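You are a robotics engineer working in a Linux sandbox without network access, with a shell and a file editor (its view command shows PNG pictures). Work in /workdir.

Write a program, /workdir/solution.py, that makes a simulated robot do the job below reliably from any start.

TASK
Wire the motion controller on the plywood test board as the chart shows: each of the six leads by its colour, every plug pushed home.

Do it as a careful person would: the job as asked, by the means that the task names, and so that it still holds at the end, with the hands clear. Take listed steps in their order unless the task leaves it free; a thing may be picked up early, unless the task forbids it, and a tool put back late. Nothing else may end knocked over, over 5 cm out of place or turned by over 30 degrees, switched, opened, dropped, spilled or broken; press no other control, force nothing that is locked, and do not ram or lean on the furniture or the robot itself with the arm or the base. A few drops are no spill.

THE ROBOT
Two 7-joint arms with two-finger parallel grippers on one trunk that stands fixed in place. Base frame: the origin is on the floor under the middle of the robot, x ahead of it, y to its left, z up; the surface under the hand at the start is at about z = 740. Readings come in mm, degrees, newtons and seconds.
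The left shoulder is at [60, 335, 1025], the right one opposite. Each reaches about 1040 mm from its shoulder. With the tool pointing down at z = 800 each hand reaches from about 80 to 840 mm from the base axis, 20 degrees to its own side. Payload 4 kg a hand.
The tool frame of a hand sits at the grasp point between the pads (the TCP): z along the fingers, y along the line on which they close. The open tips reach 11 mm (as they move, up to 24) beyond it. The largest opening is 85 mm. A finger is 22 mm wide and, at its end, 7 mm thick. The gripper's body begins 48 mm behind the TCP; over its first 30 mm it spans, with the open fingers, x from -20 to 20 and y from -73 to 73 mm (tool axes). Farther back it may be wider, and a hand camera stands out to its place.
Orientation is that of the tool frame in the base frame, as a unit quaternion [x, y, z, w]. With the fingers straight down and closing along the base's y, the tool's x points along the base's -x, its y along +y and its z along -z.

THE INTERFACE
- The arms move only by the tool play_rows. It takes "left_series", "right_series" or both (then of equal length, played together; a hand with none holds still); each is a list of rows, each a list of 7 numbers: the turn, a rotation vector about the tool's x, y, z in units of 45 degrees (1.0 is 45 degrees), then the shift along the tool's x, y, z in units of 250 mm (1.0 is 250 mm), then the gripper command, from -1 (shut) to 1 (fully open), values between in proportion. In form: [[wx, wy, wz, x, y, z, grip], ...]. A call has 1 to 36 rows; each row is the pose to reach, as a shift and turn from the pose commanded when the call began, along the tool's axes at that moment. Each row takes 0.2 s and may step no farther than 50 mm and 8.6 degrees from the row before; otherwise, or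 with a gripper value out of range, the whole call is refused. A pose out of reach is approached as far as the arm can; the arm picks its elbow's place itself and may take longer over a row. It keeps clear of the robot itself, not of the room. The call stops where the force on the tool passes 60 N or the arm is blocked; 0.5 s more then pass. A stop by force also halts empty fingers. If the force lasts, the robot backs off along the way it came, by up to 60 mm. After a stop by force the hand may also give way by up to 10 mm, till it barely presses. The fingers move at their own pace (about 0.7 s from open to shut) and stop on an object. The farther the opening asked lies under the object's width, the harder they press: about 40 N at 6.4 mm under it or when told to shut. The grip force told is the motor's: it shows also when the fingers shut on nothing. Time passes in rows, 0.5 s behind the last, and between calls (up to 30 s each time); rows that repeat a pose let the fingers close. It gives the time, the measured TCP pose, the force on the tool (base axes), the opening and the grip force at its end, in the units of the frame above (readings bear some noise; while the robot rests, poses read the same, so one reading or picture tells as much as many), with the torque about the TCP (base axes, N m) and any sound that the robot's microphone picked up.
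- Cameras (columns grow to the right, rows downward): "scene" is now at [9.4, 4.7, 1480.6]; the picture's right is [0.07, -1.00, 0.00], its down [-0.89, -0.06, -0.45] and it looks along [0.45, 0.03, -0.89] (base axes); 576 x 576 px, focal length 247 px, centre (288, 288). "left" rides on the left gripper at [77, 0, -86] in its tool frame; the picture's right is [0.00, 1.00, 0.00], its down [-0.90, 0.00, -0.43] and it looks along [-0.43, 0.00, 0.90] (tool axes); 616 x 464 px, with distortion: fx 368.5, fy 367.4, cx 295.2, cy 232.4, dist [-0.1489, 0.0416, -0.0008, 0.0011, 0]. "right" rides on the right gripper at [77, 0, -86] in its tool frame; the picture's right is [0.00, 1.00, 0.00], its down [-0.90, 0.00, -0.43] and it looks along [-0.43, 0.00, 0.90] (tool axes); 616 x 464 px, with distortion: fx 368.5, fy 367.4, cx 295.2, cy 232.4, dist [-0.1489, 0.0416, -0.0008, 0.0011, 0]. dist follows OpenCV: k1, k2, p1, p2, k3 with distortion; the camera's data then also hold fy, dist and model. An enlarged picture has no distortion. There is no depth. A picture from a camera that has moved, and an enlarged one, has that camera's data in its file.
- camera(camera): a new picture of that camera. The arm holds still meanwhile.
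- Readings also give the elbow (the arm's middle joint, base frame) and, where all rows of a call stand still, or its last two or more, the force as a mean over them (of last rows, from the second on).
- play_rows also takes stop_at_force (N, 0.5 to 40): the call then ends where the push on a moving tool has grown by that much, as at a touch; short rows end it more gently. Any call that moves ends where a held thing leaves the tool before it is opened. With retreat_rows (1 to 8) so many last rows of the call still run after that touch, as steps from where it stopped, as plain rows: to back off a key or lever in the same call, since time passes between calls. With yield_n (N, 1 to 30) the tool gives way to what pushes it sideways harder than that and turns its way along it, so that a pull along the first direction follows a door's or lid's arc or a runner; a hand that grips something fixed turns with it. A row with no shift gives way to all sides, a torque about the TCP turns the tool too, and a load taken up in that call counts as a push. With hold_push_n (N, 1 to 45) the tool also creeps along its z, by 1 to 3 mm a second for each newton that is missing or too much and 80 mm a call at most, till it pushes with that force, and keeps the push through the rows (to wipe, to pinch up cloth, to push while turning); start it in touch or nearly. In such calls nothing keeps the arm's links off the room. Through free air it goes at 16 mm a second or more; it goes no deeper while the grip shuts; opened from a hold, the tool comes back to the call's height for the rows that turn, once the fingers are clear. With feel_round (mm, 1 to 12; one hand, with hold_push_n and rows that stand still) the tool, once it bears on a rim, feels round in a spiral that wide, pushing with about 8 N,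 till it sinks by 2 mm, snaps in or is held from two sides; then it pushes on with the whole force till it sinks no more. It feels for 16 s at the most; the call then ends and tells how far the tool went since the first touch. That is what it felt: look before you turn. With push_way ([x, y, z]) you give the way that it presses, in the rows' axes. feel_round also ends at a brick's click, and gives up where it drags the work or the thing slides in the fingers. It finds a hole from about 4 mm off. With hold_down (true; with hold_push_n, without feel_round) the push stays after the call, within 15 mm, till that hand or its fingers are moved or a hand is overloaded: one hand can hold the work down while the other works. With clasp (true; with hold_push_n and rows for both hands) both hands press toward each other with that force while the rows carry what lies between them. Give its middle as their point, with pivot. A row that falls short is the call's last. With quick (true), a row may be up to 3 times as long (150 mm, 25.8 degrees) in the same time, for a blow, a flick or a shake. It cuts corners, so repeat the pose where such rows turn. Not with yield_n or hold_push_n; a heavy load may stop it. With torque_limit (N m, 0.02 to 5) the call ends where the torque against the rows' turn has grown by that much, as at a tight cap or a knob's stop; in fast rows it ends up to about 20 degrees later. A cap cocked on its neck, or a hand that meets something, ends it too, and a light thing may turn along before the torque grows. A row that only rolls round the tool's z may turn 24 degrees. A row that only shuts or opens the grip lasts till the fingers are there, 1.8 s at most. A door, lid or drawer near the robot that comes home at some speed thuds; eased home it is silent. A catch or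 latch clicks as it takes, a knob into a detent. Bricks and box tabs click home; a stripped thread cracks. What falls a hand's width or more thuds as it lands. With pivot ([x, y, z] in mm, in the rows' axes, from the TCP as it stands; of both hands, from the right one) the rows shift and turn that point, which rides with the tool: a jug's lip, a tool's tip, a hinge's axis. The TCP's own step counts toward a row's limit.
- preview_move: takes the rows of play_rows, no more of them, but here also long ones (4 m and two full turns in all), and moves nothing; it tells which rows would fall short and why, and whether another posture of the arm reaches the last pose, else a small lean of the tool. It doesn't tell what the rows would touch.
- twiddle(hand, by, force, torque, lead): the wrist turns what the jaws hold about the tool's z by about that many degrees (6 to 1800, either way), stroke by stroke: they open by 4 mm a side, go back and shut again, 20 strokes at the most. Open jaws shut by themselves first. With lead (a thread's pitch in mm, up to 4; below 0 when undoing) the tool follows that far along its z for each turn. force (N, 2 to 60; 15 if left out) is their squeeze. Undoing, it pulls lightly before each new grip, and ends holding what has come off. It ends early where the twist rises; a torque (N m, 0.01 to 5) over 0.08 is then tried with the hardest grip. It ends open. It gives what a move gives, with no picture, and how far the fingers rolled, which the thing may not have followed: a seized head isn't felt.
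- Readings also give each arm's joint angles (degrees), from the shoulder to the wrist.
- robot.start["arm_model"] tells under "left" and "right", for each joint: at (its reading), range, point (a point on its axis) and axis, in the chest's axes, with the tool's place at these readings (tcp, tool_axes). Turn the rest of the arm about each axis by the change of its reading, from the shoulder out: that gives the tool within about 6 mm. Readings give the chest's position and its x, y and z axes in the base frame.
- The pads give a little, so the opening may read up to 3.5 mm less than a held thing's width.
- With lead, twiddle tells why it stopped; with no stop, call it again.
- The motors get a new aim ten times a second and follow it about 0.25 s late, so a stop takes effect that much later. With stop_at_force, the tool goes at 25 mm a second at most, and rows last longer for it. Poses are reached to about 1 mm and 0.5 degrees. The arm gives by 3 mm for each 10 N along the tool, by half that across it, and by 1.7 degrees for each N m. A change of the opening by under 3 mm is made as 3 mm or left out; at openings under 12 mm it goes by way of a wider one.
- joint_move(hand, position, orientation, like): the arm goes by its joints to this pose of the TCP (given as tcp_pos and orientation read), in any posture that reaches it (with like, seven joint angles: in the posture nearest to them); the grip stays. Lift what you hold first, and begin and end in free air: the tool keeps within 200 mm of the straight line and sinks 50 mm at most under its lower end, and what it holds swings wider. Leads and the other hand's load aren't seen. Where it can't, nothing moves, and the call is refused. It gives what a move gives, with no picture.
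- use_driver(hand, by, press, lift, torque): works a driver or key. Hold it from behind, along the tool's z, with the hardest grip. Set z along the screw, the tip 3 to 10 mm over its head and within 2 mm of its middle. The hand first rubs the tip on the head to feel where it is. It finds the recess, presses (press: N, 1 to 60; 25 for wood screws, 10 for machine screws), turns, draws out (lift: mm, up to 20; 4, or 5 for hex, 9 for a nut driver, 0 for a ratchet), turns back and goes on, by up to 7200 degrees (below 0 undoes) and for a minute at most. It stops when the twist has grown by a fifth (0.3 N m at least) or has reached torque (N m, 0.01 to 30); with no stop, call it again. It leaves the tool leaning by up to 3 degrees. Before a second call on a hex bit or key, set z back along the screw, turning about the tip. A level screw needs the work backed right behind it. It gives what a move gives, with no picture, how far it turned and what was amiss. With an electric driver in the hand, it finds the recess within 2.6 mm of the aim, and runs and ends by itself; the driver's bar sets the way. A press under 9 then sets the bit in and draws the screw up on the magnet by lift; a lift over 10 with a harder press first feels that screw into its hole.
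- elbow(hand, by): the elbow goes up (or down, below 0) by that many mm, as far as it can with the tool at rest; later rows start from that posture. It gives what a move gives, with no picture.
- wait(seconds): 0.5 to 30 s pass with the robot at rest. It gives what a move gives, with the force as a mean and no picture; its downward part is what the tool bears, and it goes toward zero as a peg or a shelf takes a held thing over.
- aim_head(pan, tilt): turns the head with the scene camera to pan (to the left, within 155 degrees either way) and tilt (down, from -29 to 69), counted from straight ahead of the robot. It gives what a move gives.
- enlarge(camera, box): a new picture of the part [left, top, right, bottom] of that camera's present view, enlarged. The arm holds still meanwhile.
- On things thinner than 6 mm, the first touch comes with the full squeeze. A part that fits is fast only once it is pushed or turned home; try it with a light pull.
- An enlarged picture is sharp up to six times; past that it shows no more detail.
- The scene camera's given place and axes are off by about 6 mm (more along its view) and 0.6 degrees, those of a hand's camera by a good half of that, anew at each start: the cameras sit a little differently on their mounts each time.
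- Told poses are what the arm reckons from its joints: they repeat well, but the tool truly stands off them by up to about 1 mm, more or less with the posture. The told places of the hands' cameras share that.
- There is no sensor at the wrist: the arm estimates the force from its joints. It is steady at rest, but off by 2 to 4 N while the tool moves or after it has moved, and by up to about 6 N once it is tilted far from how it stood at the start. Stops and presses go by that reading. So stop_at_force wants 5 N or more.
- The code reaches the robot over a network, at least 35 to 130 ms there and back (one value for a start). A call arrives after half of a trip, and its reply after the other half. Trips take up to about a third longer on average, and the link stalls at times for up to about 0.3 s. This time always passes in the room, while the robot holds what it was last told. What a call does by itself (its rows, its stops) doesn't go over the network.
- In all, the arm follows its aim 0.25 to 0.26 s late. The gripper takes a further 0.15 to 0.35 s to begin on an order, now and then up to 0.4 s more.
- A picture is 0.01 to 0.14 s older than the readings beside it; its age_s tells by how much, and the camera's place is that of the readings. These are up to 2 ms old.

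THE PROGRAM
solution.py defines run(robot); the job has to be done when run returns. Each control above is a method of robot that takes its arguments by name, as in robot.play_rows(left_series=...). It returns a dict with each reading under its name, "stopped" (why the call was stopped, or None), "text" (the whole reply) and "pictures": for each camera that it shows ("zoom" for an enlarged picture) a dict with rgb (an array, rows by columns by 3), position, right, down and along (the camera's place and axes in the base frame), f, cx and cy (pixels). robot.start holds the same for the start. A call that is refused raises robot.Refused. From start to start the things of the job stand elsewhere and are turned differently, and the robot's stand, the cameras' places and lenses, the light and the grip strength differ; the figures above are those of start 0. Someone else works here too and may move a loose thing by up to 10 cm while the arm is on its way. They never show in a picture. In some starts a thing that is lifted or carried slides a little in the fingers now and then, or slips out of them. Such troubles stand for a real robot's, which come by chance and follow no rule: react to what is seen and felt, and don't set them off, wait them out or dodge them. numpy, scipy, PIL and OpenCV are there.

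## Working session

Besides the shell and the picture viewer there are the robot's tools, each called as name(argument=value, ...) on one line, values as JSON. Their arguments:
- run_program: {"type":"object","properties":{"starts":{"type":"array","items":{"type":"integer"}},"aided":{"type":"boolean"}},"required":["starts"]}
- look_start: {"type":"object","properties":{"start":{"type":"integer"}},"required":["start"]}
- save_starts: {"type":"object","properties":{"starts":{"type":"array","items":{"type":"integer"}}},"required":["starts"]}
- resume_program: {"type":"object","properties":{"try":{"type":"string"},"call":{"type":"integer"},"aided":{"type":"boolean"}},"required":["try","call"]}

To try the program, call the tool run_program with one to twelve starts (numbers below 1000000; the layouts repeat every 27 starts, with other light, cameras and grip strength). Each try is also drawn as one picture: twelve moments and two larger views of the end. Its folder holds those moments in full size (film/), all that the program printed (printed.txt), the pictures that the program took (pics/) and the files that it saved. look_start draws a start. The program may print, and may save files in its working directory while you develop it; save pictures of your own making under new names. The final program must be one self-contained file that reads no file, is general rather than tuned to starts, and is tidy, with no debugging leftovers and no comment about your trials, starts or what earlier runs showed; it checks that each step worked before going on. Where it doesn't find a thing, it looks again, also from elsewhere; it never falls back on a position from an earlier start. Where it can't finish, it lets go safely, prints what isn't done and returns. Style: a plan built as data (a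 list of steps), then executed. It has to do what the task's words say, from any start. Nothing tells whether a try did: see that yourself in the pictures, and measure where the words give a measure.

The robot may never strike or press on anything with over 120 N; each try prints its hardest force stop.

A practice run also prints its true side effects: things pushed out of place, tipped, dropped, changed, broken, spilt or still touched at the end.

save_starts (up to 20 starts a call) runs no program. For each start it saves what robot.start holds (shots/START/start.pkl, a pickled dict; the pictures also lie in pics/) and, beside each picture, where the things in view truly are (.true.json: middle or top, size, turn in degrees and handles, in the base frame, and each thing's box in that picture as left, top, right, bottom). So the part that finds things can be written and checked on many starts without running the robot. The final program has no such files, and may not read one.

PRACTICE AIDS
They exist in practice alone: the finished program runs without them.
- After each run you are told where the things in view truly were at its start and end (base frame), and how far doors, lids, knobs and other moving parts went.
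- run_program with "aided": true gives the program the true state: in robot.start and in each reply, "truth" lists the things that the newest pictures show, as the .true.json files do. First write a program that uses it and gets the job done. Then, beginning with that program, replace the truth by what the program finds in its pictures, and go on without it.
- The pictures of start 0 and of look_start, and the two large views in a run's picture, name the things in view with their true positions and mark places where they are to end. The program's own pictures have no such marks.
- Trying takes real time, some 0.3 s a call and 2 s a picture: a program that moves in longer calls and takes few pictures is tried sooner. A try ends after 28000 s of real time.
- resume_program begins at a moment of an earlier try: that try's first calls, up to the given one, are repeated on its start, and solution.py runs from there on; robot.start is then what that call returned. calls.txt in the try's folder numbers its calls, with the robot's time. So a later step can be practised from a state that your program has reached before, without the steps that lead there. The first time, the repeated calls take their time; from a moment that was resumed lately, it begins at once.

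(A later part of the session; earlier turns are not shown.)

```bash
cd /workdir; cat src/c_picture.py src/d_things.py
```

```text
# ---------------------------------------------------------------- pictures

# Tints are log(R/G) and log(B/G) less those of the table, which cancels shadows and colour casts.
TINTS = {'table': (0.0, 0.0), 'neutral': (0.21, -0.21), 'plywood': (0.33, -0.5), 'teal': (-0.18, -0.24),
         'red': (1.3, -0.35), 'green': (-0.42, -0.66), 'blue': (-0.28, 0.4), 'yellow': (0.41, -1.2)}


class Picture:
    """A camera's picture together with the camera's place."""

    def __init__(self, data, shift=np.zeros(3), table_colour=None):
        self.rgb = cv2.GaussianBlur(np.asarray(data['rgb'], np.float32), (0, 0), 0.8)
        self.size = self.rgb.shape[1::-1]
        self.place = np.array(data['position'], float) + shift
        self.axes = np.column_stack([data['right'], data['down'], data['along']]).astype(float)
        self.focal = np.array([data['f'], data.get('fy', data['f'])], float)
        self.centre = np.array([data['cx'], data['cy']], float)
        self.lens = np.array(data.get('dist', np.zeros(5)), float)
        self.table_colour = table_colour

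    def scale(self, points):
        """Pixels per mm at the depth of the points."""
        return self.focal[0] / np.maximum((points - self.place) @ self.axes[:, 2], 1.0)

    def project(self, points):
        seen = (points - self.place) @ self.axes
        flat = seen[..., :2] / np.maximum(seen[..., 2:], 1.0)
        r2 = np.minimum((flat ** 2).sum(-1, keepdims=True), 2.0)
        return flat * (1 + self.lens[0] * r2 + self.lens[1] * r2 ** 2) * self.focal + self.centre

    def shows(self, points, margin=3):
        pixels = self.project(points)
        return np.all((pixels > margin) & (pixels < np.array(self.size) - 1 - margin), axis=-1)

    def sample(self, image, points):
        """The values that an image of this view has at a two-dimensional array of points."""
        pixels = self.project(points).astype(np.float32)
        return cv2.remap(image, pixels, None, cv2.INTER_LINEAR, borderMode=cv2.BORDER_REPLICATE)

    def colour_at(self, points):
        """The typical log colour at the points, taken from the bluer half of them."""
        colours = np.log(self.sample(self.rgb, points)[self.shows(points)] + 3)
        blueness = colours[:, 2] - colours[:, 0]
        return np.median(colours[blueness >= np.percentile(blueness, 30)], axis=0)

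    def differs_from(self, other):
        """Whether something has moved between two pictures of the same view."""
        change = cv2.GaussianBlur(self.rgb - other.rgb * (self.rgb.mean() / other.rgb.mean()), (0, 0), 1.5)
        return np.count_nonzero(np.abs(change).max(2) > 12) > 150

    def darkness(self):
        return -np.log(self.rgb.mean(2) + 5) / 0.6

    def likeness(self, colour):
        """For each pixel, from 0 to 1, how surely it has the named colour."""
        logs = np.log(cv2.GaussianBlur(self.rgb, (0, 0), 0.8) + 3) - self.table_colour
        tint, bright = logs[..., [0, 2]] - logs[..., [1]], logs.mean(2)

        def likelier(own, other):
            step = np.subtract(own, other)
            return ((tint - other) @ step / (step @ step) - 0.3) / 0.4

        name = 'neutral' if colour in ('white', 'black') else colour
        tests = {other: likelier(TINTS[name], TINTS[other]) for other in TINTS if other != name}
        if name != colour:                    # told apart by the brightness of the table round about
            table = self.likeness('table') * np.clip((bright + 0.9) / 0.3, 0, 1)
            bright = bright - cv2.blur(bright * table, (61, 61)) / (cv2.blur(table, (61, 61)) + 0.01)
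            tests['opposite'] = 1 + (bright if colour == 'white' else -bright) / 0.3
        if colour == 'white':                 # both mirror the table with their flanks
            tests['table'] += 0.2
        elif colour == 'black':
            tests['table'] = np.maximum(tests['table'], (-bright - 0.4) / 0.3)
            tests.update({other: likelier(np.divide(TINTS[name], 2), TINTS[other]) for other in ('teal', 'blue')})
        return np.clip(np.min(list(tests.values()), axis=0), 0, 1).astype(np.float32)


# A shape is known by its outline in a view: points on it, their outward directions and their tangents.
Outline = namedtuple('Outline', 'points outward along')
Pose = namedtuple('Pose', 'place axes')


def joined(outlines):
    return Outline(*map(np.vstack, zip(*outlines)))


def rigid(own):
    """The outline, for any view and pose, of a shape whose edges are fixed in it."""
    return lambda picture, pose: Outline(pose.place + own.points @ pose.axes.T, own.outward @ pose.axes.T,
                                         own.along @ pose.axes.T)


def straight_edge(start, end, outward, spacing=1.5):
    count = max(1, round(np.linalg.norm(end - start) / spacing))
    points = start + (end - start) * ((np.arange(count) + 0.5) / count)[:, None]
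    return Outline(points, np.tile(unit(outward), (count, 1)), np.tile(unit(end - start), (count, 1)))


def grid(*spans):
    """All combinations of offsets, each given as (reach, step)."""
    steps = [np.arange(-round(reach / step), round(reach / step) + 1) * step for reach, step in spans]
    return np.stack(np.meshgrid(*steps, indexing='ij'), -1).reshape(-1, len(spans))


def contrast(picture, like, outline, shifts, inside=1.5, outside=1.5):
    """For each shift of an outline, how much more `like` there is just inside it than just outside."""
    scores = []
    for some in np.array_split(shifts, 1 + len(shifts) // 4000):
        points = outline.points + some[:, None]
        step = (picture.sample(like, points - inside * outline.outward)
                - picture.sample(like, points + outside * outline.outward))
        scores.append(np.clip(step, -1, 1).mean(1))
    return np.concatenate(scores)


def find_edges(picture, like, outline, reach):
    """Where the picture's edge lies outward of each outline point, and how clear that edge is."""
    pixel = 1 / np.median(picture.scale(outline.points))
    step = pixel / 2
    gate = round(max(0.3, 1.5 * pixel) / step)
    offsets = np.arange(-round(reach / step) - gate - 2, round(reach / step) + gate + 3) * step
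    points = outline.points[:, None] + offsets[:, None] * outline.outward[:, None]
    colours, likes = picture.sample(picture.rgb, points), picture.sample(like, points)
    slope = np.linalg.norm(np.gradient(colours, axis=1), axis=2)[:, gate:-gate]
    clear = np.clip(likes[:, :-2 * gate] - likes[:, 2 * gate:], 0, 1)
    rows, best = np.arange(len(slope)), 1 + (np.sqrt(slope) * clear)[:, 1:-1].argmax(1)
    for _ in range(2):
        best = np.clip(best - 1 + np.argmax([slope[rows, best + k] for k in (-1, 0, 1)], axis=0), 1, slope.shape[1] - 2)
    before, top, after = (slope[rows, best + k] for k in (-1, 0, 1))
    between = np.clip((after - before) / np.maximum(2 * (2 * top - before - after), 1e-6), -0.5, 0.5)
    return offsets[gate + best] + between * step, clear[rows, best] * picture.shows(outline.points), pixel


def fit_outline(views, outline_of, pose, leeway, reaches=(2.5, 1.5, 0.8, 0.5)):
    """Move a pose till the shape's outline lies on the edges of the views.

    `leeway` is how far the pose may be off along and about its own axes.
    Returns the pose and the share of the outline that has found an edge.
    """
    first, stiffness = pose, np.diag(1 / np.r_[leeway[:3], np.radians(leeway[3:])] ** 2)
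    for reach in reaches:
        rows, gaps, clear, noise = [], [], [], []
        for picture, like in views:
            outline = outline_of(picture, pose)
            offset, clarity, pixel = find_edges(picture, like, outline, reach)
            normal = np.cross(outline.points - picture.place, outline.along)
            normal /= np.linalg.norm(normal, axis=1, keepdims=True)
            rows.append(np.hstack([normal @ first.axes, np.cross(outline.points - pose.place, normal) @ first.axes]))
            gaps.append(offset * (normal * outline.outward).sum(1))
            clear.append(np.clip((clarity - 0.15) / 0.35, 0, 1))
            noise.append(np.full(len(offset), max(0.1, 0.7 * pixel)))
        rows, gaps, clear, noise = np.vstack(rows), *map(np.concatenate, (gaps, clear, noise))
        moved = np.r_[(pose.place - first.place) @ first.axes, np.radians(turn_vector(first.axes.T @ pose.axes))]
        change = np.zeros(6)
        for tolerance in (reach, reach / 2, reach / 4, reach / 6, reach / 8):
            weight = clear / (1 + ((gaps - rows @ change) / np.maximum(noise, tolerance)) ** 2) ** 2 / (2 * noise) ** 2
            change = np.linalg.solve((rows.T * weight) @ rows + stiffness, (rows.T * weight) @ gaps - stiffness @ moved)
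        pose = Pose(pose.place + first.axes @ change[:3], turn(first.axes @ np.degrees(change[3:])) @ pose.axes)
    return pose, float(np.mean((clear > 0.3) & (np.abs(gaps - rows @ change) < 2.5 * noise)))


# ---------------------------------------------------------------- the things and how they are found

# A plug's pose lies in the front face of its body: x across its width, y across its height, z along its nose.
# Its body is a box with rounded bevels: on the long edges, and how far in and how far back at the ends.
PlugKind = namedtuple('PlugKind', 'width height length bevels rounding nose hole')
BLOCK = PlugKind(width=14.0, height=15.0, length=26.5, bevels=(0.75, 1.7, 0.8), rounding=0.6, nose=13.0, hole=(9.1, 13.1))
JACK = PlugKind(width=12.0, height=13.0, length=25.3, bevels=(2.0, 1.0, 2.15), rounding=1.3, nose=14.0, hole=(4.5,))
BARREL = JACK._replace(nose=10.0, hole=(6.6,))
BODY_LENGTH, SLEEVE_LENGTH = 26.0, 9.0

# The board's pose lies in the middle of the controller's row of sockets.
SOCKETS = {'X': (0, 105, 0), 'Y': (0, 63, 0), 'Z': (0, 21, 0),
           'LIMIT': (0, -21, 0), 'PROBE': (0, -63, 0), 'POWER': (0, -105, 0),
           'Z MOTOR': (110, 146, 30), 'X MOTOR': (110, 88, 30), 'Y MOTOR': (110, 30, 30),
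           'SUPPLY': (104, -32, 6), 'SENSOR': (108, -92, -2), 'PLATE': (104, -148, -8)}
BOARD_HEIGHT = 42.0         # of the controller's top over the table
BOARD_MIDDLE, BOARD_HALF_SIZE = np.array([60, 0]), np.array([105, 178])

# The chart, in the order in which the left hand always leans over sockets that are still empty.
Lead = namedtuple('Lead', 'colour kind controller device')
CHART = [Lead('white', JACK, 'PROBE', 'PLATE'),
         Lead('yellow', JACK, 'LIMIT', 'SENSOR'),
         Lead('black', BARREL, 'POWER', 'SUPPLY'),
         Lead('green', BLOCK, 'Y', 'Y MOTOR'),
         Lead('red', BLOCK, 'X', 'X MOTOR'),
         Lead('blue', BLOCK, 'Z', 'Z MOTOR')]

FINGER_TIP, FINGER_HALF_WIDTH = 23.6, 11.0


def plug_outline(kind):
    """The outline of a plug's body and of the sleeve behind it."""
    (edge, inset, back), signs = kind.bevels, grid(*[(1, 1)] * 3)
    signs, half = signs[np.all(signs != 0, axis=1)], np.array([kind.width, kind.height, kind.length]) / 2 - kind.rounding
    cuts = [edge, 0, back], [0, edge, back], [edge + 0.6 * inset, inset, 0], [inset, edge + 0.6 * inset, 0]
    core = np.vstack([signs * (half - cut) for cut in cuts]) - [0, 0, BODY_LENGTH / 2]

    def outline(picture, pose):
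        corners = pose.place + core @ pose.axes.T
        middle, nose = corners.mean(0), pose.axes[:, 2]
        ring = cv2.convexHull(picture.project(corners).astype(np.float32), returnPoints=False)[:, 0]
        edges = []
        for start, end in zip(corners[ring], corners[np.roll(ring, -1)]):
            outward = unit(np.cross(start - picture.place, end - start))
            outward *= np.sign(outward @ (start - middle))
            edges.append(straight_edge(start + kind.rounding * outward, end + kind.rounding * outward, outward))
        body = joined(edges)
        side = unit(np.cross(middle - picture.place, nose))
        backward = np.cross(unit(middle - picture.place), side)
        bare = (np.abs((body.points - middle) @ side) > 4.8) | (body.outward @ backward < 0.3)
        end = pose.place - nose * (BODY_LENGTH + SLEEVE_LENGTH)
        sleeve = [straight_edge(end + s * 2.75, end + s * 3.3 + nose * 4.5, s) for s in (side, -side)]
        return joined([Outline(*(part[bare] for part in body)), *sleeve])
    return outline


def socket_outline(sockets):
    """The outline of the holes of sockets, each given as its place in the pose's axes and its size."""
    parts = []
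    for place, hole in sockets:
        if len(hole) == 2:
            for out, along in ((AHEAD, LEFT), (-AHEAD, LEFT), (LEFT, AHEAD), (-LEFT, AHEAD)):
                middle, half = place + out * np.r_[hole, 0] / 2, along * (np.r_[hole, 0] / 2 - 0.6)
                parts.append(straight_edge(middle - half, middle + half, out))
        else:
            out = turn(np.arange(0, 360, 15)[:, None] * UP) @ AHEAD
            parts.append(Outline(place + out * hole[0] / 2, out, np.cross(UP, out)))
    return rigid(joined(parts))


def finger_outline(opening):
    """The outline of the fingertips as their own hand's camera sees them."""
    x, tip, parts = FINGER_HALF_WIDTH, FINGER_TIP, []
    for s in (-1, 1):
        inner = s * opening / 2
        for start, end, out in (((x - 0.6, inner + s, tip - 2.2), (x - 0.6, inner + 7 * s, tip - 2.2), (0.87, 0, 0.5)),
                                ((x - 5, inner, tip), (5 - x, inner, tip), (0, -s, 0)),
                                ((-x, inner, tip - 5), (-x, inner, tip - 25), (0, -s, 0))):
            parts.append(straight_edge(np.array(start), np.array(end), out, 0.5 if out[0] else 1.0))
    return rigid(joined(parts))


def fit_fingers(picture, tool, opening):
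    """The pose at which a hand's camera sees its own fingertips, and how well they fit."""
    like, outline = picture.darkness() + 0.8 * picture.likeness('neutral'), finger_outline(opening)
    shifts = grid((10, 1), (9, 0.75), (16, 1.5)) @ tool.axes.T
    best = shifts[contrast(picture, like, outline(picture, tool), shifts, 0.8, 0.8).argmax()]
    return fit_outline([(picture, like)], outline, Pose(tool.place + best, tool.axes), [20] * 3 + [0.01] * 3,
                       (1.2, 1.0, 0.8, 0.5))


def spot_board(picture, table_z):
    """The board's rough pose from the teal controller with plywood around it, and how sure that is."""
    x, y = np.meshgrid(np.arange(300, 900, 2.0), np.arange(-400, 500, 2.0), indexing='ij')
    points = np.dstack([x, y, np.full_like(x, table_z + BOARD_HEIGHT)])
    teal, wood = np.zeros((2, 81, 181), np.float32)
    teal[25:56, 30:151] = 1
    wood[57:66, 15:166] = wood[20:56, 12:26] = wood[20:56, 155:169] = 1
    score = sum(cv2.filter2D(picture.sample(picture.likeness(colour), points), -1, mask / mask.sum())
                for colour, mask in (('teal', teal), ('plywood', wood))) / 2
    return Pose(points.reshape(-1, 3)[score.argmax()], np.eye(3)), float(score.max())


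def fit_board(pictures, board):
    """The board's pose from the holes of all its sockets, and how well they fit."""
    outline = socket_outline([(np.array(SOCKETS[name], float), lead.kind.hole)
                              for lead in CHART for name in (lead.controller, lead.device)])
    views = [(picture, picture.darkness()) for picture in pictures]
    for span, yaws in (((30, 2.0), (0,)), ((4, 1.0), np.arange(-3, 3.1, 0.75))):
        shifts, trials = grid(span, span, (6, 3)), []
        for yaw in yaws:
            axes = turn(UP * yaw) @ board.axes
            few = Outline(*(part[::3] for part in outline(None, Pose(board.place, axes))))
            score = sum(contrast(picture, like, few, shifts, 2.0, span[1]) for picture, like in views)
            trials.append((score.max(), Pose(board.place + shifts[score.argmax()], axes)))
        board = max(trials, key=lambda trial: trial[0])[1]
    return fit_outline(views, outline, board, [10, 10, 10, 0.01, 0.01, 3], (2.0, 1.5, 1.0, 1.0))


def fit_socket(pictures, socket, hole):
    """A socket's pose from close pictures, near where it is expected, and how well it fits."""
    outline, trials = socket_outline([(np.zeros(3), hole)]), []
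    shifts = grid((9, 0.4), (9, 0.4), (4 * (len(pictures) > 1), 1))
    for sign in (1, -1):                      # a hole is dark unless it mirrors a lamp
        views = [(picture, sign * picture.darkness()) for picture in pictures]
        score = sum(contrast(picture, cv2.GaussianBlur(like, (0, 0), 0.2 * picture.scale(socket.place)),
                             outline(picture, socket), shifts, 0.8, 0.35) for picture, like in views)
        trials.append((score.max() * (1 if sign > 0 else 0.6), views, shifts[score.argmax()]))
    _, views, shift = max(trials, key=lambda trial: trial[0])
    leeway = [5, 5, 3 if len(pictures) > 1 else 0.01, 0.01, 0.01, 0.5]
    return fit_outline(views, outline, Pose(socket.place + shift, socket.axes), leeway, (0.8, 0.5, 0.4))


def is_empty(picture, socket, lead):
    """Whether a picture shows a socket's open hole."""
    seen, support = fit_socket([picture], socket, lead.kind.hole)
    return support > 0.8 and np.linalg.norm(seen.place - socket.place) < 4


def lying(centre, yaw):
    """The pose of a plug that lies with its body's centre at a place."""
    nose = turn(UP * yaw) @ AHEAD
    return Pose(centre + nose * BODY_LENGTH / 2, np.column_stack([np.cross(UP, nose), UP, nose]))


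def upright(front, side):
    """The pose of a plug with its nose down and its x toward a side."""
    return Pose(front, leaning(side))


def hang_of(plug, square):
    """A hanging plug's tilt, and its roll (within 45 degrees) against one that hangs square."""
    tilt, yaw = tilt_and_yaw(plug.axes)
    return tilt, (yaw - tilt_and_yaw(square.axes)[1] + 45) % 90 - 45


def hanging(front, square, tilt, roll):
    """The pose of a plug that hangs with this tilt and roll against one that hangs square."""
    return Pose(front, turn(tilt) @ turn(UP * roll) @ square.axes)


def limited(tilt, square, sideways, pitch):
    """A tilt, kept within ranges about the x and y of a plug that hangs square."""
    return square.axes @ np.clip(tilt @ square.axes, *zip(sideways, pitch, (0, 0)))


def followed(plug, square):
    """A hanging plug's pose with no more tilt and roll than a hand can follow."""
    tilt, roll = hang_of(plug, square)
    return hanging(plug.place, square, limited(tilt, square, (-15, 28), (-29, 2)), np.clip(roll, -25, 25))


def misfit(tilt, square):
    """By how much a hanging plug is tilted farther than the hand follows and the grasp makes up for."""
    return round(np.linalg.norm(tilt - limited(tilt, square, (-23, 36), (-33, 10))), 1)


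def centre_of(plug):
    return plug.place - plug.axes[:, 2] * BODY_LENGTH / 2


def spot_plugs(picture, lead, table_z, allowed):
    """The plugs of a lead that lie on the table where `allowed` holds, with their scores, best first."""
    like, table = picture.likeness(lead.colour), picture.likeness('table')
    x, y = np.meshgrid(np.arange(150, 1100, 1.5), np.arange(-750, 850, 1.5), indexing='ij')
    points = np.dstack([x, y, np.full_like(x, table_z + lead.kind.height / 2)])
    flat = picture.sample(like, points) * picture.shows(points) * allowed(points)
    near = cv2.dilate(flat, np.ones((7, 7)))
    blob = cv2.GaussianBlur(flat, (0, 0), 3) - cv2.blur(flat, (31, 31))
    blob *= cv2.blur(picture.sample(table, points), (31, 31)) > 0.3
    outline, shifts, found = plug_outline(lead.kind), grid((7.5, 1.5), (7.5, 1.5), (0, 1)), []
    for _ in range(8):
        row, column = np.unravel_index(blob.argmax(), blob.shape)
        if blob[row, column] < 0.25:
            break
        cv2.circle(blob, (int(column), int(row)), 8, 0, -1)
        trials = []
        for yaw in range(0, 360, 12):
            pose = lying(points[row, column], yaw)
            score = contrast(picture, like, outline(picture, pose), shifts, 2.0, 2.0)
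            place = pose.place + shifts[score.argmax()]
            probes = (place + np.outer([-42, -48, -54, 22, 28, 34], pose.axes[:, 2]) - points[0, 0])[:, :2] / 1.5
            cord = near[tuple(np.clip(np.round(probes), 0, np.array(near.shape) - 1).astype(int).T)]
            trials.append((score.max() + 0.15 * (cord[:3].mean() - cord[3:].mean() - 1), Pose(place, pose.axes)))
        score, pose = max(trials, key=lambda trial: trial[0])
        inside = centre_of(pose) + grid((3, 1.5), (0, 1), (9, 1.5)) @ pose.axes.T
        found.append((score * min(1.0, picture.sample(like, inside[None]).mean() / 0.8), pose))
    kept = []
    for score, pose in sorted(found, key=lambda trial: -trial[0]):
        if score > 0.4 and all(np.linalg.norm(centre_of(pose) - centre_of(other)) > 11 for _, other in kept):
            kept.append((score, pose))
    kept = [(score + 0.2 * any(side_by_side(pose, other) for _, other in kept), pose) for score, pose in kept]
    return sorted((trial for trial in kept if trial[0] > 0.6), key=lambda trial: -trial[0])[:2]


def side_by_side(plug, other):
    """Whether two plugs lie so close that the flanks between them do not show."""
    across, _, along = np.abs((centre_of(other) - centre_of(plug)) @ plug.axes)
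    return 10 < across < 23 and along < 15 and abs(plug.axes[:, 2] @ other.axes[:, 2]) > 0.8


def turned(plug, vector):
    """A plug's pose turned about its body's centre."""
    axes = turn(vector) @ plug.axes
    return Pose(centre_of(plug) + axes[:, 2] * BODY_LENGTH / 2, axes)


def search_plug(views, outline, plug, turns, shifts, gap):
    """Of all the turns and shifts of a plug, the one that the views bear out best."""
    trials = [turned(plug, vector) for vector in turns]
    scores = np.array([sum(contrast(picture, like, outline(picture, trial), shifts, gap, gap) for picture, like in views)
                       for trial in trials])
    trial, shift = np.unravel_index(scores.argmax(), scores.shape)
    return Pose(trials[trial].place + shifts[shift], trials[trial].axes)


def spot_hanging(views, kind, expected, reach):
    """The pose of a plug that hangs within reach of an expected one, from two views, and how well it fits."""
    outline, fits = plug_outline(kind), []
    for first in views:
        along = unit(centre_of(expected) - first[0].place)
        across = unit(np.cross(along, UP))
        shifts = grid((reach, 2), (reach, 2), (0, 1)) @ [across, np.cross(along, across), along]
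        plug = search_plug([first], outline, expected, grid((60, 12)) * along, shifts, 2.0)
        along = unit(centre_of(plug) - first[0].place)
        shifts = grid((3, 1.5), (3, 1.5), (reach + 20, 2)) @ [across, np.cross(along, across), along]
        plug = search_plug(views, outline, plug, grid((60, 15)) * across, shifts, 1.5)
        fits.append(fit_plug(views, kind, plug))
    return max(fits, key=lambda fit: fit[1])


def fit_plug(views, kind, plug):
    """A plug's pose near an expected one, at any roll, and how well it fits."""
    outline, fits = plug_outline(kind), []
    for roll in range(-90, 90, 15):
        trial = search_plug(views, outline, plug, [plug.axes[:, 2] * roll], grid(*[(4, 1)] * 3), 1.0)
        fits.append(fit_outline(views, outline, trial, [9, 9, 9, 15, 15, 15], (3, 3, 2, 1.2, 0.8, 0.5)))
    return max(fits, key=lambda fit: fit[1])


def nose_is_broad(picture, plug):
    """Whether a block plug's nose shows its broad side (12 mm) along the plug's y, and not its narrow one (8 mm)."""
    across = np.arange(-8, 8.01, 0.25)
    points = (plug.place + across[:, None] * plug.axes[:, 1] + np.arange(3, 7.1, 0.5)[:, None, None] * plug.axes[:, 2]
              + 4 * plug.axes[:, 0])
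    slope = np.linalg.norm(np.gradient(np.log(picture.sample(picture.rgb, points) + 5).mean(0), axis=0), axis=1)
    broad, narrow = (sum(slope[np.abs(across - s * half) < 0.8].max() for s in (-1, 1)) for half in (6, 4))
    return broad > narrow
```

```bash
cd /workdir; sed -n 1,340p src/e_job.py
```

```text
# ---------------------------------------------------------------- the job

TABLE_Z = 740.0             # about; the survey of the board tells it more closely
PUSH = 20.0
HANGING_HEIGHT = 50.0       # of a hanging plug's front over the table
CARRYING_HEIGHT = 230.0     # of a held plug's front over the table
SHOWING_TILT = 22.0         # of a held plug, so that its cord falls on the side of the other hand
LEAD_LENGTH = 355.0         # from the grasp on one plug to the front of the other, as it hangs
TRAVEL_HEIGHT = 260.0       # over the table: clear of the leads that are plugged in
FINGER_THICKNESS = 7.8
PARKS = {'left': np.array([480.0, 420.0, 1060.0]), 'right': np.array([480.0, -290.0, 1060.0])}

# While the device's plug goes in, the other is held so far from it, and no lower than this, that the cord stays off the hands.
TRAILING, TRAILING_HEIGHT = np.array([-173.0, -100.0, 0.0]), 170.0


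@dataclass
class Hold:
    """What a hand holds, and how the other end of the lead hangs from it."""
    axes: np.ndarray            # of the tool while it shows the hanging plug
    drop: np.ndarray            # from the TCP to the hanging plug's front
    length: float = LEAD_LENGTH
    unbending: float = 0.0      # by which the tool leans outward to bend back the kink that the grasp makes
    lean: float = LEAN          # of the tool against the plug
    fit: bool = False           # for pushing
    yaw: float = 0.0            # by which the hand turns the hanging plug for the other hand
    in_socket: bool = False


# A way to take a lying plug: by its body or by its cord so far behind; with a drag, to get it clear of its neighbours first.
Grasp = namedtuple('Grasp', 'merit place cord opening behind drag', defaults=(30.0, 0.0, 0.0))


class Job:
    """The steps of the job.  Each does only what is still missing, so that it can be taken again."""

    def __init__(self, robot):
        self.cell = Cell(robot)
        self.arms = self.cell.arms
        self.board = None
        self.seated = set()             # the sockets that have their plugs
        self.tried = []                 # the grasps for which the fingers have gone down

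    # ---- places

    @property
    def table_z(self):
        return self.board.place[2] - BOARD_HEIGHT

    @property
    def station(self):
        """The bare spot of the table, in front of the board, over which leads are hung."""
        return self.board.place - 150 * AHEAD - BOARD_HEIGHT * UP

    def socket(self, name):
        return Pose(self.board.place + self.board.axes @ SOCKETS[name], self.board.axes)

    def is_wired(self, lead):
        return {lead.controller, lead.device} <= self.seated

    def socket_for(self, arm, lead):
        return lead.device if arm is self.cell.left else lead.controller

    def kind_for(self, arm, lead):
        """The plug's kind with its x toward the side to which the arm leans."""
        kind = lead.kind
        return kind._replace(width=kind.height, height=kind.width) if arm is self.cell.left else kind

    def over_table(self, place, height):
        return np.array([place[0], place[1], self.table_z + height])

    def on_bare_table(self, points):
        offset = points[..., :2] - self.board.place[:2]
        return ~np.all(np.abs(offset - BOARD_MIDDLE) < BOARD_HALF_SIZE, axis=-1)

    # ---- ways

    def rise(self, arm, height=TRAVEL_HEIGHT):
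        if arm.place[2] < self.table_z + height - 1:
            place = self.over_table(arm.place, height)
            arm.move(place, arm.within_reach(place, arm.axes))

    def travel(self, arm, place, axes):
        """Take an empty hand up, over and down to a pose."""
        self.rise(arm)
        above = self.over_table(place, max(TRAVEL_HEIGHT, place[2] - self.table_z))
        arm.go(above, arm.within_reach(above, axes), 45)
        if above[2] > place[2]:
            arm.move(place, axes)

    def back_out(self, arm):
        """Open a hand and draw it back along its fingers."""
        arm.held = None
        if arm.opening < 30:
            arm.grip(30)
        if arm.place[2] < self.table_z + 150:
            arm.move(arm.place - 120 * arm.axes[:, 2], step=20)

    def withdraw(self, arm):
        """Take a hand empty out of the other's way and out of the head's view."""
        park = PARKS[arm.hand]
        if arm.is_at(park, leaning(LEFT), 5, 3):
            return
        if self.board:
            with suppress(Setback):
                self.back_out(arm)
                self.rise(arm)
                arm.go(park, leaning(LEFT), 45)
        arm.swing_to(park, leaning(LEFT))

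    def park(self):
        for arm in self.arms:
            self.withdraw(arm)

    # ---- getting to know the place

    def find_board(self):
        self.park()
        for pan, tilt in ((4, 52), (30, 52), (-25, 52), (4, 66)):
            self.cell.call('aim_head', pan=pan, tilt=tilt)
            picture = self.cell.overview = self.cell.look('scene')
            picture.table_colour = picture.colour_at((np.array([400, 50, TABLE_Z]) + grid((60, 4), (250, 4), (0, 1)))[None])
            self.cell.table_colour['scene'] = picture.table_colour
            board, sureness = spot_board(picture, TABLE_Z)
            if sureness > 0.55:
                self.board = board
                return
        raise Setback('the board is not to be seen')

    def calibrate(self, hand):
        """Learn the table's colour in a hand's camera, and from the fingertips where that camera truly sits."""
        arm = getattr(self.cell, hand)
        for offset in (0, 50, -50):
            self.travel(arm, self.station + offset * LEFT + 90 * UP, leaning(LEFT))
            arm.grip(30)
            arm.camera_shift, tool = np.zeros(3), Pose(*arm.measured)
            picture = arm.look(tool.place + 18 * tool.axes[:, 2], 45)
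            between = tool.place + (grid((12, 2), (6, 2), (0, 1)) + [0, 0, 20]) @ tool.axes.T
            picture.table_colour = self.cell.table_colour[hand] = picture.colour_at(between[None])
            seen, support = fit_fingers(picture, tool, arm.width)
            if support > 0.6:
                arm.camera_shift = (tool.place - seen.place) @ tool.axes
                break
        else:
            raise Setback(f'the {hand} camera does not show the fingertips')
        self.travel(arm, PARKS[hand], leaning(LEFT))

    def survey(self):
        """Fix the board's pose from the holes of its sockets."""
        arm = self.cell.right
        arm.grip(OPEN)
        for offset in ((-70, 0, 130), (-80, 25, 160), (-60, -25, 150)):
            self.travel(arm, self.board.place + offset, leaning(arm.side, LEAN))
            board, support = fit_board([arm.look()], self.board)
            if support > 0.7:
                self.board = board
                return
        raise Setback('the sockets are not where the board should have them')

    # ---- picking a lead off the table

    def find_lead(self, lead):
        """Where the head's camera sees the plugs of a lead."""
        self.park()
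        looks = [(20, 260), (20, -260), (-200, 0), (-150, 400), (-150, -400), (250, 400), (250, -400)]
        for offset in looks:
            picture = self.cell.look('scene', self.over_table(self.board.place + [*offset, 0], 0), 520)
            plugs = spot_plugs(picture, lead, self.table_z, self.on_bare_table)
            if plugs and plugs[0][0] > 0.7:
                return [plug for _, plug in plugs]
        raise Setback(f'the {lead.colour} lead is not to be seen')

    def picking_axes(self, arm, place, cord):
        """The tool nearly upright, its camera over the nose, and leant away from the chart if that is near."""
        lean = np.interp(place[0] - self.board.place[0], [110, 170], [0, 8])
        return arm.within_reach(place, turn(LEFT * -lean) @ leaning(-cord))

    def grasps(self, picture, lead, plug):
        """The ways to take a lying plug, with their merits."""
        like = picture.likeness(lead.colour)
        free = picture.likeness('table') - like
        plug, _ = fit_outline([(picture, like)], plug_outline(lead.kind), plug, [5, 0.3, 5, 3, 10, 0.1], (3, 2, 1.5, 1))
        across, cord = level(plug.axes[:, 0]), -level(plug.axes[:, 2])

        def strip(place, offsets, reach):
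            return place + offsets[:, None] * across + np.arange(-reach, reach + 0.1)[:, None, None] * cord

        def blocked(place, side, near, far):
            points = strip(place, side * np.arange(near, far, 0.7), FINGER_HALF_WIDTH + 1)
            return 1 - (picture.sample(free, points) * picture.shows(points) > 0.3).mean()

        for behind, half, height, merit in ((0, lead.kind.width / 2, 6, 1.0), (40, 2, 2, 0.5), (60, 2, 2, 0.4)):
            place = self.over_table(centre_of(plug) + behind * cord, height)
            if behind:
                offsets = np.arange(-8, 8.1, 0.5)
                profile = picture.sample(like, strip(place, offsets, 6)).mean(0)
                profile = np.convolve(profile, np.ones(7) / 7, 'same') - np.abs(offsets) / 50
                if profile.max() < 0.4:
                    continue
                place = place + offsets[profile.argmax()] * across
            (room, gap), (other_room, other_gap) = (
                max((gap / 60 - 4 * blocked(place, side, half + 3, half + gap + FINGER_THICKNESS + 2), gap)
                    for gap in (2.5, 4, 7)) for side in (1, -1))
            yield Grasp(merit + room + other_room, place + (gap - other_gap) / 2 * across, cord,
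                        2 * half + gap + other_gap, behind)
        for side in (1, -1):
            place = self.over_table(centre_of(plug), 6)
            yield Grasp(0.8 - 2 * blocked(place, side, 10, 40), place + 3 * side * across, cord, SHUT, drag=22 * side)

    def best_grasp(self, arm, lead, last):
        """The best grasp that the hand's camera shows round about the last one."""
        def allowed(points):
            return ((np.linalg.norm((points - last.place)[..., :2], axis=-1) < 160) & self.on_bare_table(points)
                    & (picture.project(points)[..., 1] < fingers))

        def merit(grasp):
            repeats = sum(np.linalg.norm(grasp.place - tried.place) < 10 and bool(grasp.drag) == bool(tried.drag)
                          for tried in self.tried)
            far = max(0.0, grasp.place[0] - self.board.place[0] - 100) / 400
            return grasp.merit - 0.7 * repeats - far + 0.1 * (np.linalg.norm(grasp.place - last.place) < 10)

        picture = arm.look()
        fingers = picture.project(arm.place + arm.axes @ [FINGER_HALF_WIDTH + 1, 0, FINGER_TIP])[1]
        grasps = [grasp._replace(merit=grasp.merit + min(0.0, score - 0.7))
                  for score, plug in spot_plugs(picture, lead, self.table_z, allowed)
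                  for grasp in self.grasps(picture, lead, plug)]
        if not grasps:
            raise Setback(f'the {lead.colour} lead is no longer where it was seen')
        return max(grasps, key=merit)

    def hover(self, arm, lead, grasp):
        """Bring the hand's camera over the best grasp near a given one, and tell which that is."""
        arm.opening = 30
        for _ in range(4):
            place = self.over_table(grasp.place + (25 - grasp.behind) * grasp.cord, 110)
            axes = self.picking_axes(arm, place, grasp.cord)
            if np.linalg.norm(place - arm.place) > 150:
                self.travel(arm, place, axes)
            else:
                arm.go(place, axes, 40)
            last, grasp = grasp, self.best_grasp(arm, lead, grasp)
            if np.linalg.norm(grasp.place - last.place) < 50 and grasp.cord @ last.cord > 0.8:
                break
        self.tried.append(grasp)
        return grasp

    def feel_down(self, arm, grasp):
        """Lower the fingers for a grasp; tells how high over the table their tips come to rest."""
        axes = self.picking_axes(arm, grasp.place, grasp.cord)
        low = self.over_table(grasp.place, abs(axes[2, 1]) * (grasp.opening / 2 + FINGER_THICKNESS)) - FINGER_TIP * axes[:, 2]
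        arm.opening = grasp.opening
        arm.move(low + 28 * UP, axes)
        arm.move(low + (-4 if grasp.behind else 2.5) * UP, step=4, stop_at_force=7)
        return arm.place[2] - low[2]

    def pick_up(self, lead):
        """Take one end of a lead off the table and lift it till the other end hangs."""
        if any(arm.held for arm in self.arms):
            return
        plug = min(self.find_lead(lead), key=lambda plug: plug.place[0])
        arm = self.cell.left if plug.place[1] > self.board.place[1] else self.cell.right
        grasp = Grasp(0, centre_of(plug), -level(plug.axes[:, 2]))
        for _ in range(4):
            grasp = self.hover(arm, lead, grasp)
            height = self.feel_down(arm, grasp)
            if grasp.drag and height > 8:
                way = np.cross(grasp.cord, UP) * grasp.drag
                self.press(arm, [(arm.place + share * way, arm.axes) for share in np.linspace(0, 1, 10)], 6)
            elif not grasp.drag and height < 8.5 and self.pinch(arm, lead, grasp):
                self.lift(arm)
                return
            arm.move(arm.place + 40 * UP, step=10)
        raise Setback(f'the fingers do not get round the {lead.colour} lead')

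    def pinch(self, arm, lead, grasp):
        """Shut the fingers for a grasp; tells whether they hold what they should, and else opens them again."""
        if grasp.behind:
            arm.move(arm.place + UP)
        arm.grip(SHUT)
        least, most = (1.5, 6) if grasp.behind else (lead.kind.width - 2, 1.42 * lead.kind.height)
        if least < arm.width < most:
            length = LEAD_LENGTH - grasp.behind
            arm.held = Hold(leaning(arm.outward), -65 * arm.outward - length * UP, length, unbending=30)
        else:
            arm.grip(max(grasp.opening, arm.width + 4))
        return bool(arm.held)

    def lift(self, arm):
        """Lift what a hand holds till the lead hangs clear, and bring it round the board's corner."""
        self.rise(arm, (HANGING_HEIGHT + 25 if self.on_bare_table(arm.place) else CARRYING_HEIGHT) - arm.held.drop[2])
        if arm.place[0] > self.station[0] + 60:
            corner = np.array([self.station[0], arm.place[1], arm.place[2]])
            arm.move(corner, arm.within_reach(corner, leaning(arm.axes[:, 0])), 25)

    # ---- getting both plugs into the grasp for pushing

    def showing_pose(self, holder, front=None, yaw=0.0):
        """The holder's pose at which the other plug of its lead hangs at a place, or else over the station."""
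        spin = turn(UP * (holder.held.yaw + yaw))
        place = (self.station + HANGING_HEIGHT * UP if front is None else front) - spin @ holder.held.drop
        return place, holder.within_reach(place, spin @ holder.held.axes)

    def taking_pose(self, plug, back=0.0, aside=0.0):
        """The tool's pose that has a plug in the grasp for pushing, or so far short of it and to the free side."""
        axes = plug.axes @ turn(LEFT * -LEAN)
        free = -np.sign(axes[:, 1] @ (AHEAD + LEFT)) * axes[:, 1]
        return plug.place - axes @ GRASPED_FRONT - back * axes[:, 2] + aside * free, axes

    def take_other_end(self, lead):
        """Let a hand that does not yet hold a plug fit for pushing take the hanging one."""
        holder = max(self.arms, key=lambda arm: (bool(arm.held and arm.held.fit), bool(arm.held)))
        taker = self.cell.other(holder)
        if taker.held and taker.held.fit:
            return
        if taker.held:
            self.hand_over(taker, holder)
        nose = self.reach_for_hanging(holder, taker, lead).axes[:, 2] @ taker.axes
        self.take_for_pushing(taker, lead, math.degrees(math.atan2(nose[0], nose[2])))
        if holder.held.yaw:
            holder.held.yaw = 0
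            holder.move(*self.showing_pose(holder, taker.front + 10 * UP), step=20)

    def take_for_pushing(self, arm, lead, lean=LEAN):
        arm.grip(SHUT)
        across = self.kind_for(arm, lead).height
        if not across - 2.2 < arm.width < (across + 0.5 if lead.kind is BLOCK else 19):
            raise Setback(f'the fingers closed to {arm.width:.0f} mm on the {lead.colour} plug')
        axes = turn(np.cross(arm.outward, UP) * SHOWING_TILT) @ leaning(arm.side, lean)
        arm.held = Hold(axes, axes @ GRASPED_FRONT - 60 * arm.outward - 283 * UP, lean=lean, fit=True)

    def hand_over(self, giver, holder):
        """Swing the lead end over end, so nearly straight that it catches on nothing, and let the giver's plug go."""
        chord, hinge = unit(holder.place - giver.place), np.cross(holder.outward, UP)
        length, middle, unbending = giver.held.length, self.station + 240 * UP, hinge * giver.held.unbending
        for angle in (-45, 0, 45):
            half = turn(hinge * angle) @ holder.outward * (length - 40) / 2
            if unit(half)[2] > chord[2] - 0.2:
                self.cell.move({holder: (middle + half, holder.held.axes),
                                giver: (middle - half, turn(unbending * max(0, angle) / 60) @ giver.held.axes)})
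                self.check_hold()
```

```bash
cd /workdir; sed -n 340,700p src/e_job.py
```

```text
                self.check_hold()
        place, axes = self.showing_pose(holder)
        below = np.r_[self.station[:2], place[2] - length + 70] + 30 * giver.outward
        self.cell.move({holder: (place, axes), giver: (below, turn(unbending) @ giver.held.axes)})
        self.check_hold()
        giver.held = None
        giver.grip(50)
        giver.move(giver.place - 200 * giver.axes[:, 2], step=25)

    def look_when_still(self, arm, at, field):
        """An enlarged picture, taken once nothing in it moves any more."""
        for _ in range(10):
            self.cell.call('wait', seconds=5)
            before = arm.look(at, field)
            self.cell.call('wait', seconds=0.5)
            picture = arm.look(at, field)
            if not picture.differs_from(before):
                break
        self.check_hold()
        return picture

    def sight_hanging(self, taker, lead, square):
        """The pose of the plug that hangs near a place, or None."""
        place, axes = self.taking_pose(square, 110)
        taker.opening = OPEN
        if not taker.is_at(place, axes, 160, 60):
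            self.travel(taker, self.over_table(place + 230 * taker.outward, 300), axes)
        for back, field in ((110, 180), (160, 320)):
            taker.move(*self.taking_pose(square, back))
            pictures = [self.look_when_still(taker, centre_of(square), field)]
            taker.move(*self.taking_pose(square, back, 80))
            pictures.append(taker.look(centre_of(square), field))
            views = [(picture, picture.likeness(lead.colour)) for picture in pictures]
            plug, support = spot_hanging(views, self.kind_for(taker, lead), square, 0.4 * field)
            if support > 0.55 and self.on_bare_table(plug.place):
                return plug
        return None

    def reach_for_hanging(self, holder, taker, lead):
        """Set the taker's open fingers round the hanging plug, once that hangs still and square; gives its pose."""
        square = upright(self.station + HANGING_HEIGHT * UP, taker.side)
        holder.held.yaw = 0
        for _ in range(7):
            holder.go(*self.showing_pose(holder), 20)
            plug = self.sight_hanging(taker, lead, square)
            if plug is None:
                break
            off = plug.place - square.place
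            holder.held.drop = holder.held.drop + off @ turn(UP * holder.held.yaw)
            tilt, roll = hang_of(plug, square)
            within_reach = (np.abs(off - [0, 0, 10]).max() < 30
                            and taker.chain.reaches(*self.taking_pose(followed(plug, square), 50)))
            if within_reach and (abs(roll) < 25 or lead.kind is not BLOCK) and not misfit(tilt, square):
                plug, turned_across = self.look_closely(taker, lead, plug, square)
                if plug and not turned_across and self.close_in(taker, lead, plug, square):
                    return plug
                roll += 90 * turned_across
                taker.move(taker.place - 60 * taker.axes[:, 2], step=25)
            costs = {yaw: self.cost_of_yaw(holder, square, tilt, yaw)
                     for yaw in np.arange(-180, 180, 180 if lead.kind is BLOCK else 90) - roll}
            yaw = min(costs, key=costs.get)
            if costs[yaw] > 100:
                break
            if within_reach and misfit(tilt, square) and abs(yaw) < 25:
                self.unbend(taker, plug, square)
            else:
                holder.held.yaw += yaw
        self.put_down(holder)
        raise Setback(f'the {lead.colour} plug does not hang free and square')

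    def cost_of_yaw(self, holder, square, tilt, yaw):
        """How ill a tilted plug hangs once the holder has yawed, and how awkward that is for the arms."""
        poses, strain = holder.route(*self.showing_pose(holder, yaw=yaw), 20)
        return misfit(1.2 * turn(UP * yaw) @ tilt, square) + strain / 50 + 3 * crowding(poses, Pose(*self.taking_pose(square)))

    def look_closely(self, taker, lead, plug, square):
        """A hanging plug's pose from close by, or None, and whether its nose lies across the way it has to."""
        kind, views = self.kind_for(taker, lead), []
        facing = followed(hanging(plug.place, square, np.zeros(3), hang_of(plug, square)[1]), square)
        for aside in (55 if taker.chain.reaches(*self.taking_pose(facing, 50, 55)) else -55, 0):
            taker.move(*self.taking_pose(facing, 50, aside), step=25)
            picture = taker.look(centre_of(plug), 70)
            views.append((picture, picture.likeness(lead.colour)))
        plug, support = fit_plug(views, kind, plug)
        if support < 0.55:
            return None, False
        plug = hanging(plug.place, square, *hang_of(plug, square))
        return plug, lead.kind is BLOCK and nose_is_broad(picture, plug) != (kind.height > kind.width)

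    def approach(self, taker, plug):
        for back in (50, 0):
            taker.move(*self.taking_pose(plug, back), step=15)

    def close_in(self, taker, lead, plug, square):
        """Set the open fingers round a plug; tells whether it is then seen between them."""
        self.approach(taker, followed(plug, square))
        picture = taker.look(centre_of(plug), 70)
        seen = search_plug([(picture, picture.likeness(lead.colour))], plug_outline(self.kind_for(taker, lead)), plug,
                           [np.zeros(3)], grid((20, 0.5), (20, 0.5)) @ picture.axes[:, :2].T, 1.0)
        return np.linalg.norm(seen.place - plug.place) < 2.5

    def unbend(self, taker, plug, square):
        """Bend back the kink behind a plug that hangs aslant."""
        grasped, kink = followed(plug, square), hang_of(plug, square)[0]
        self.approach(taker, grasped)
        taker.grip(SHUT)
        tilt, roll = hang_of(grasped, square)
        tilt = limited(tilt - kink - 20 * unit(kink), square, (-15, 28), (-29, 10))
        taker.move(*self.taking_pose(hanging(centre_of(plug) - 22 * UP, square, tilt, roll)), step=10)
        taker.grip(OPEN)
        taker.move(taker.place - 110 * taker.axes[:, 2], step=25)

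    # ---- plugging in

    def pushing_pose(self, arm, lead, front):
        """The tool's pose that has its plug upright and square to the socket, with its front at a place."""
        yaw = 30 if arm is self.cell.left and lead.kind is not BLOCK else 0       # keeps the camera off the motors
        axes = leaning(turn(UP * yaw) @ self.board.axes @ arm.side, arm.held.lean if arm.held else LEAN)
        return front - axes @ GRASPED_FRONT, axes

    def carry_to(self, lead, fronts):
        self.cell.move({arm: self.pushing_pose(arm, lead, front) for arm, front in fronts.items()}, 30)
        self.check_hold()

    def carry_both(self, lead, front):
        """Bring the front of the device's plug to a place, with the other plug trailing."""
        trailing = self.over_table(front + TRAILING, max(front[2] - self.table_z, TRAILING_HEIGHT))
        self.carry_to(lead, {self.cell.left: front, self.cell.right: trailing})

    def carry_to_station(self, lead):
        """Bring both plugs to one height, with the cord kept stretched away from the grippers' backs."""
        left, right = self.arms
        slope, middle = unit(left.front - right.front)[2], self.station + [20, 0, 200]
        if abs(slope) > 0.5:
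            for angle, span in ((math.copysign(45, slope), 265), (0, 250)):
                half = turn(AHEAD * angle) @ LEFT * span / 2
                self.carry_to(lead, {left: middle + half, right: middle - half})
        self.carry_both(lead, self.station + [90, 50, CARRYING_HEIGHT])

    def carry_to_device(self, lead):
        socket = self.socket(lead.device).place
        self.carry_both(lead, self.over_table(socket, CARRYING_HEIGHT))
        self.carry_both(lead, socket + (lead.kind.nose + 45) * UP)

    def carry_to_controller(self, lead):
        """Take the left hand away, and bring the other plug round the front, where no cords stand."""
        self.withdraw(self.cell.left)
        self.carry_to(lead, {self.cell.right: self.socket(lead.controller).place + [-65, 0, lead.kind.nose + 45]})

    def aim(self, arm, lead, shift):
        """Set a plug's nose just over its socket, and shift it along the pads.

        The socket is fixed by two pictures from different heights.  Where cords hide it from all sides, the survey serves.
        """
        socket, pictures = self.socket(self.socket_for(arm, lead)), []
        for count, (aside, height) in enumerate(((0, 45), (0, 10), (15, 30), (-15, 30))):
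            if pictures and count >= 2:
                break
            self.carry_to(lead, {arm: socket.place + (lead.kind.nose + height) * UP + aside * arm.axes[:, 1]})
            picture = arm.look(socket.place, 50)
            seen, support = fit_socket([*pictures, picture], socket, lead.kind.hole)
            if support > 0.62 and np.linalg.norm(seen.place - socket.place) < 6:
                socket, pictures = seen, [*pictures, picture]
        self.carry_to(lead, {arm: socket.place + (lead.kind.nose + 4) * UP + shift * level(arm.axes[:, 0])})
        return socket

    def press(self, arm, poses, force, **options):
        """Play poses while pressing straight down, and return what the robot tells of it."""
        reply = self.cell.play({arm: poses}, hold_push_n=force, push_way=(arm.axes.T @ -UP).tolist(), **options)
        arm.take_measured_pose()
        return reply['text']

    def push_home(self, arm, lead, socket):
        """Feel a plug into its socket and push it, rocking it if it binds; tells whether it has snapped home."""
        told = self.press(arm, [(arm.place, arm.axes)] * 3, PUSH, feel_round=5)
        for rock in (7, 13):
            off = arm.front - socket.place
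            if 'snap' in told or off[2] > lead.kind.nose - 2.5 or np.linalg.norm(off[:2]) > 12:
                break
            angles = np.interp(np.arange(35), [1, 8, 10, 24, 26, 33], [0, rock, rock, -rock, -rock, 0])
            rocking = [(arm.place, arm.axes @ turn(LEFT * angle)) for angle in angles]
            told = self.press(arm, rocking, PUSH, pivot=GRASPED_FRONT.tolist())
            told += self.press(arm, [(arm.place, arm.axes)] * 8, 2)
        return 'snap' in told

    def plug_in(self, lead, hand):
        """Push a plug home and let it go.  Its place along the pads is the least sure, so the search runs that way."""
        arm = getattr(self.cell, hand)
        for shift in (0, 4.5, -4.5):
            socket = self.aim(arm, lead, shift)
            arm.held.in_socket = True
            if self.push_home(arm, lead, socket):
                self.seated.add(self.socket_for(arm, lead))
                self.back_out(arm)
                return
            self.unplug(arm)
        arm.held.fit = False
        raise Setback(f'the {lead.colour} plug does not go into {self.socket_for(arm, lead)}')

    def unplug(self, arm):
        arm.move(arm.place + 40 * UP, step=5)
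        arm.held.in_socket = False

    def inspect(self, lead):
        """Look whether a lead's plugs are still in their sockets."""
        arm, names = self.cell.right, sorted({lead.controller, lead.device} & self.seated)
        if not names:
            return
        between = np.mean([self.socket(name).place for name in names], axis=0)
        place, axes = np.array([self.board.place[0] - 85, between[1], self.table_z + 175]), leaning(arm.side, LEAN)
        arm.opening = OPEN
        if abs(arm.place[0] - place[0]) < 30 and arm.is_at(place, axes, 300, 10):
            arm.move(place, axes)
        else:
            self.travel(arm, place, axes)
        for name in names:
            socket = self.socket(name)
            if is_empty(arm.look(socket.place + 10 * UP, 70), socket, lead):
                self.seated.remove(name)
        if not self.seated.issuperset(names):
            raise Setback(f'the {lead.colour} lead has come out again')

    # ---- setbacks

    def check_hold(self):
        """Notice whatever has left the fingers, or has slid so far that they hold only its sleeve."""
        news = []
        for arm in self.arms:
            if arm.held and arm.width < 1.2:
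                arm.held = None
                news.append(f'the lead has slipped from the {arm.hand} hand')
            elif arm.held and arm.held.fit and arm.width < 10:
                arm.held.fit = False
                news.append(f'the plug has slid in the {arm.hand} hand')
        if news:
            raise Setback(' and '.join(news))

    def gather(self, lead):
        """Undo what an earlier attempt has left: empty hands go away, and the lead comes back to the station."""
        with suppress(Setback):
            self.check_hold()
        for arm in self.arms:
            if not arm.held:
                self.withdraw(arm)
            elif arm.held.in_socket:
                self.unplug(arm)
        for arm in self.arms:
            if self.socket_for(arm, lead) in self.seated:
                self.take_out(arm, lead)
        holders = [arm for arm in self.arms if arm.held]
        if len(holders) == 1:
            self.lift(holders[0])
        elif holders and self.cell.left.place[0] > self.station[0] + 120:
            self.cell.move({arm: (self.over_table(arm.place, CARRYING_HEIGHT + 30), arm.axes) for arm in holders}, 30)
            self.carry_to_station(lead)

    def take_out(self, arm, lead):
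        """Take a plug out of its socket again."""
        name, other = self.socket_for(arm, lead), self.cell.other(arm)
        front = self.socket(name).place
        if other.held:
            self.carry_to(lead, {other: self.over_table(other.place - 65 * AHEAD, TRAILING_HEIGHT)})
            self.carry_to(lead, {other: self.over_table(front + TRAILING, TRAILING_HEIGHT)})
        place, axes = self.pushing_pose(arm, lead, front)
        arm.opening = 30
        self.travel(arm, place - 100 * axes[:, 2], axes)
        arm.move(place, axes, step=5, stop_at_force=10)
        self.seated.remove(name)
        self.take_for_pushing(arm, lead)
        self.unplug(arm)

    def put_down(self, holder):
        """Lay a lead that hangs from one hand stretched out on the bare table in front of the board."""
        self.withdraw(self.cell.other(holder))
        self.lift(holder)
        line, tipping = self.station - 30 * AHEAD, turn(np.cross(holder.outward, UP) * 45)
        holder.go(*self.showing_pose(holder, line - 100 * holder.outward + HANGING_HEIGHT * UP), 25)
        holder.move(line + 250 * holder.outward + 55 * UP, tipping @ holder.held.axes, 20)
        self.withdraw(holder)

    def give_up(self, lead):
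        """Leave a lead on the table and the hands empty."""
        self.gather(lead)
        if all(arm.held for arm in self.arms):
            self.hand_over(*sorted(self.arms, key=lambda arm: arm.held.fit))
        for arm in self.arms:
            if arm.held:
                self.put_down(arm)


# ---------------------------------------------------------------- the plan

# The steps of a stage are taken in their order; after a setback, the stage is taken again from its first step.
Stage = namedtuple('Stage', 'name lead steps')
ATTEMPTS = 6

SETTING_UP = Stage('finding the board', None, [('find_board',), ('calibrate', 'left'), ('calibrate', 'right'), ('survey',)])
WIRING = [Stage(f'the {lead.colour} lead from {lead.controller} to {lead.device}', lead,
                [('gather', lead), ('pick_up', lead), ('take_other_end', lead), ('take_other_end', lead),
                 ('carry_to_station', lead), ('carry_to_device', lead), ('plug_in', lead, 'left'),
                 ('carry_to_controller', lead), ('plug_in', lead, 'right'), ('inspect', lead)]) for lead in CHART]
CHECKING = Stage('checking the leads', None, [('inspect', lead) for lead in reversed(CHART)])
CLEARING = Stage('clearing the hands', None, [('park',)])

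PLAN = [SETTING_UP, *WIRING, CHECKING, *WIRING, CLEARING]


def carry_out(job, stage):
    """Take the steps of a stage, as often as it needs; tells whether they were done."""
    for _ in range(ATTEMPTS):
        if stage.lead and job.is_wired(stage.lead):
            return True
        try:
            for step, *arguments in stage.steps:
                getattr(job, step)(*arguments)
            return True
        except Setback as setback:
            print(f'Setback with {stage.name}: {setback}.')
    return False


def run(robot):
    job = Job(robot)
    for stage in PLAN:
        if not carry_out(job, stage):
            if stage is SETTING_UP:
                break
            if stage.lead:
                carry_out(job, stage._replace(steps=[('give_up', stage.lead)]))
    for stage in WIRING:
        if not job.is_wired(stage.lead):
            print(f'Not done: {stage.name}.')
```

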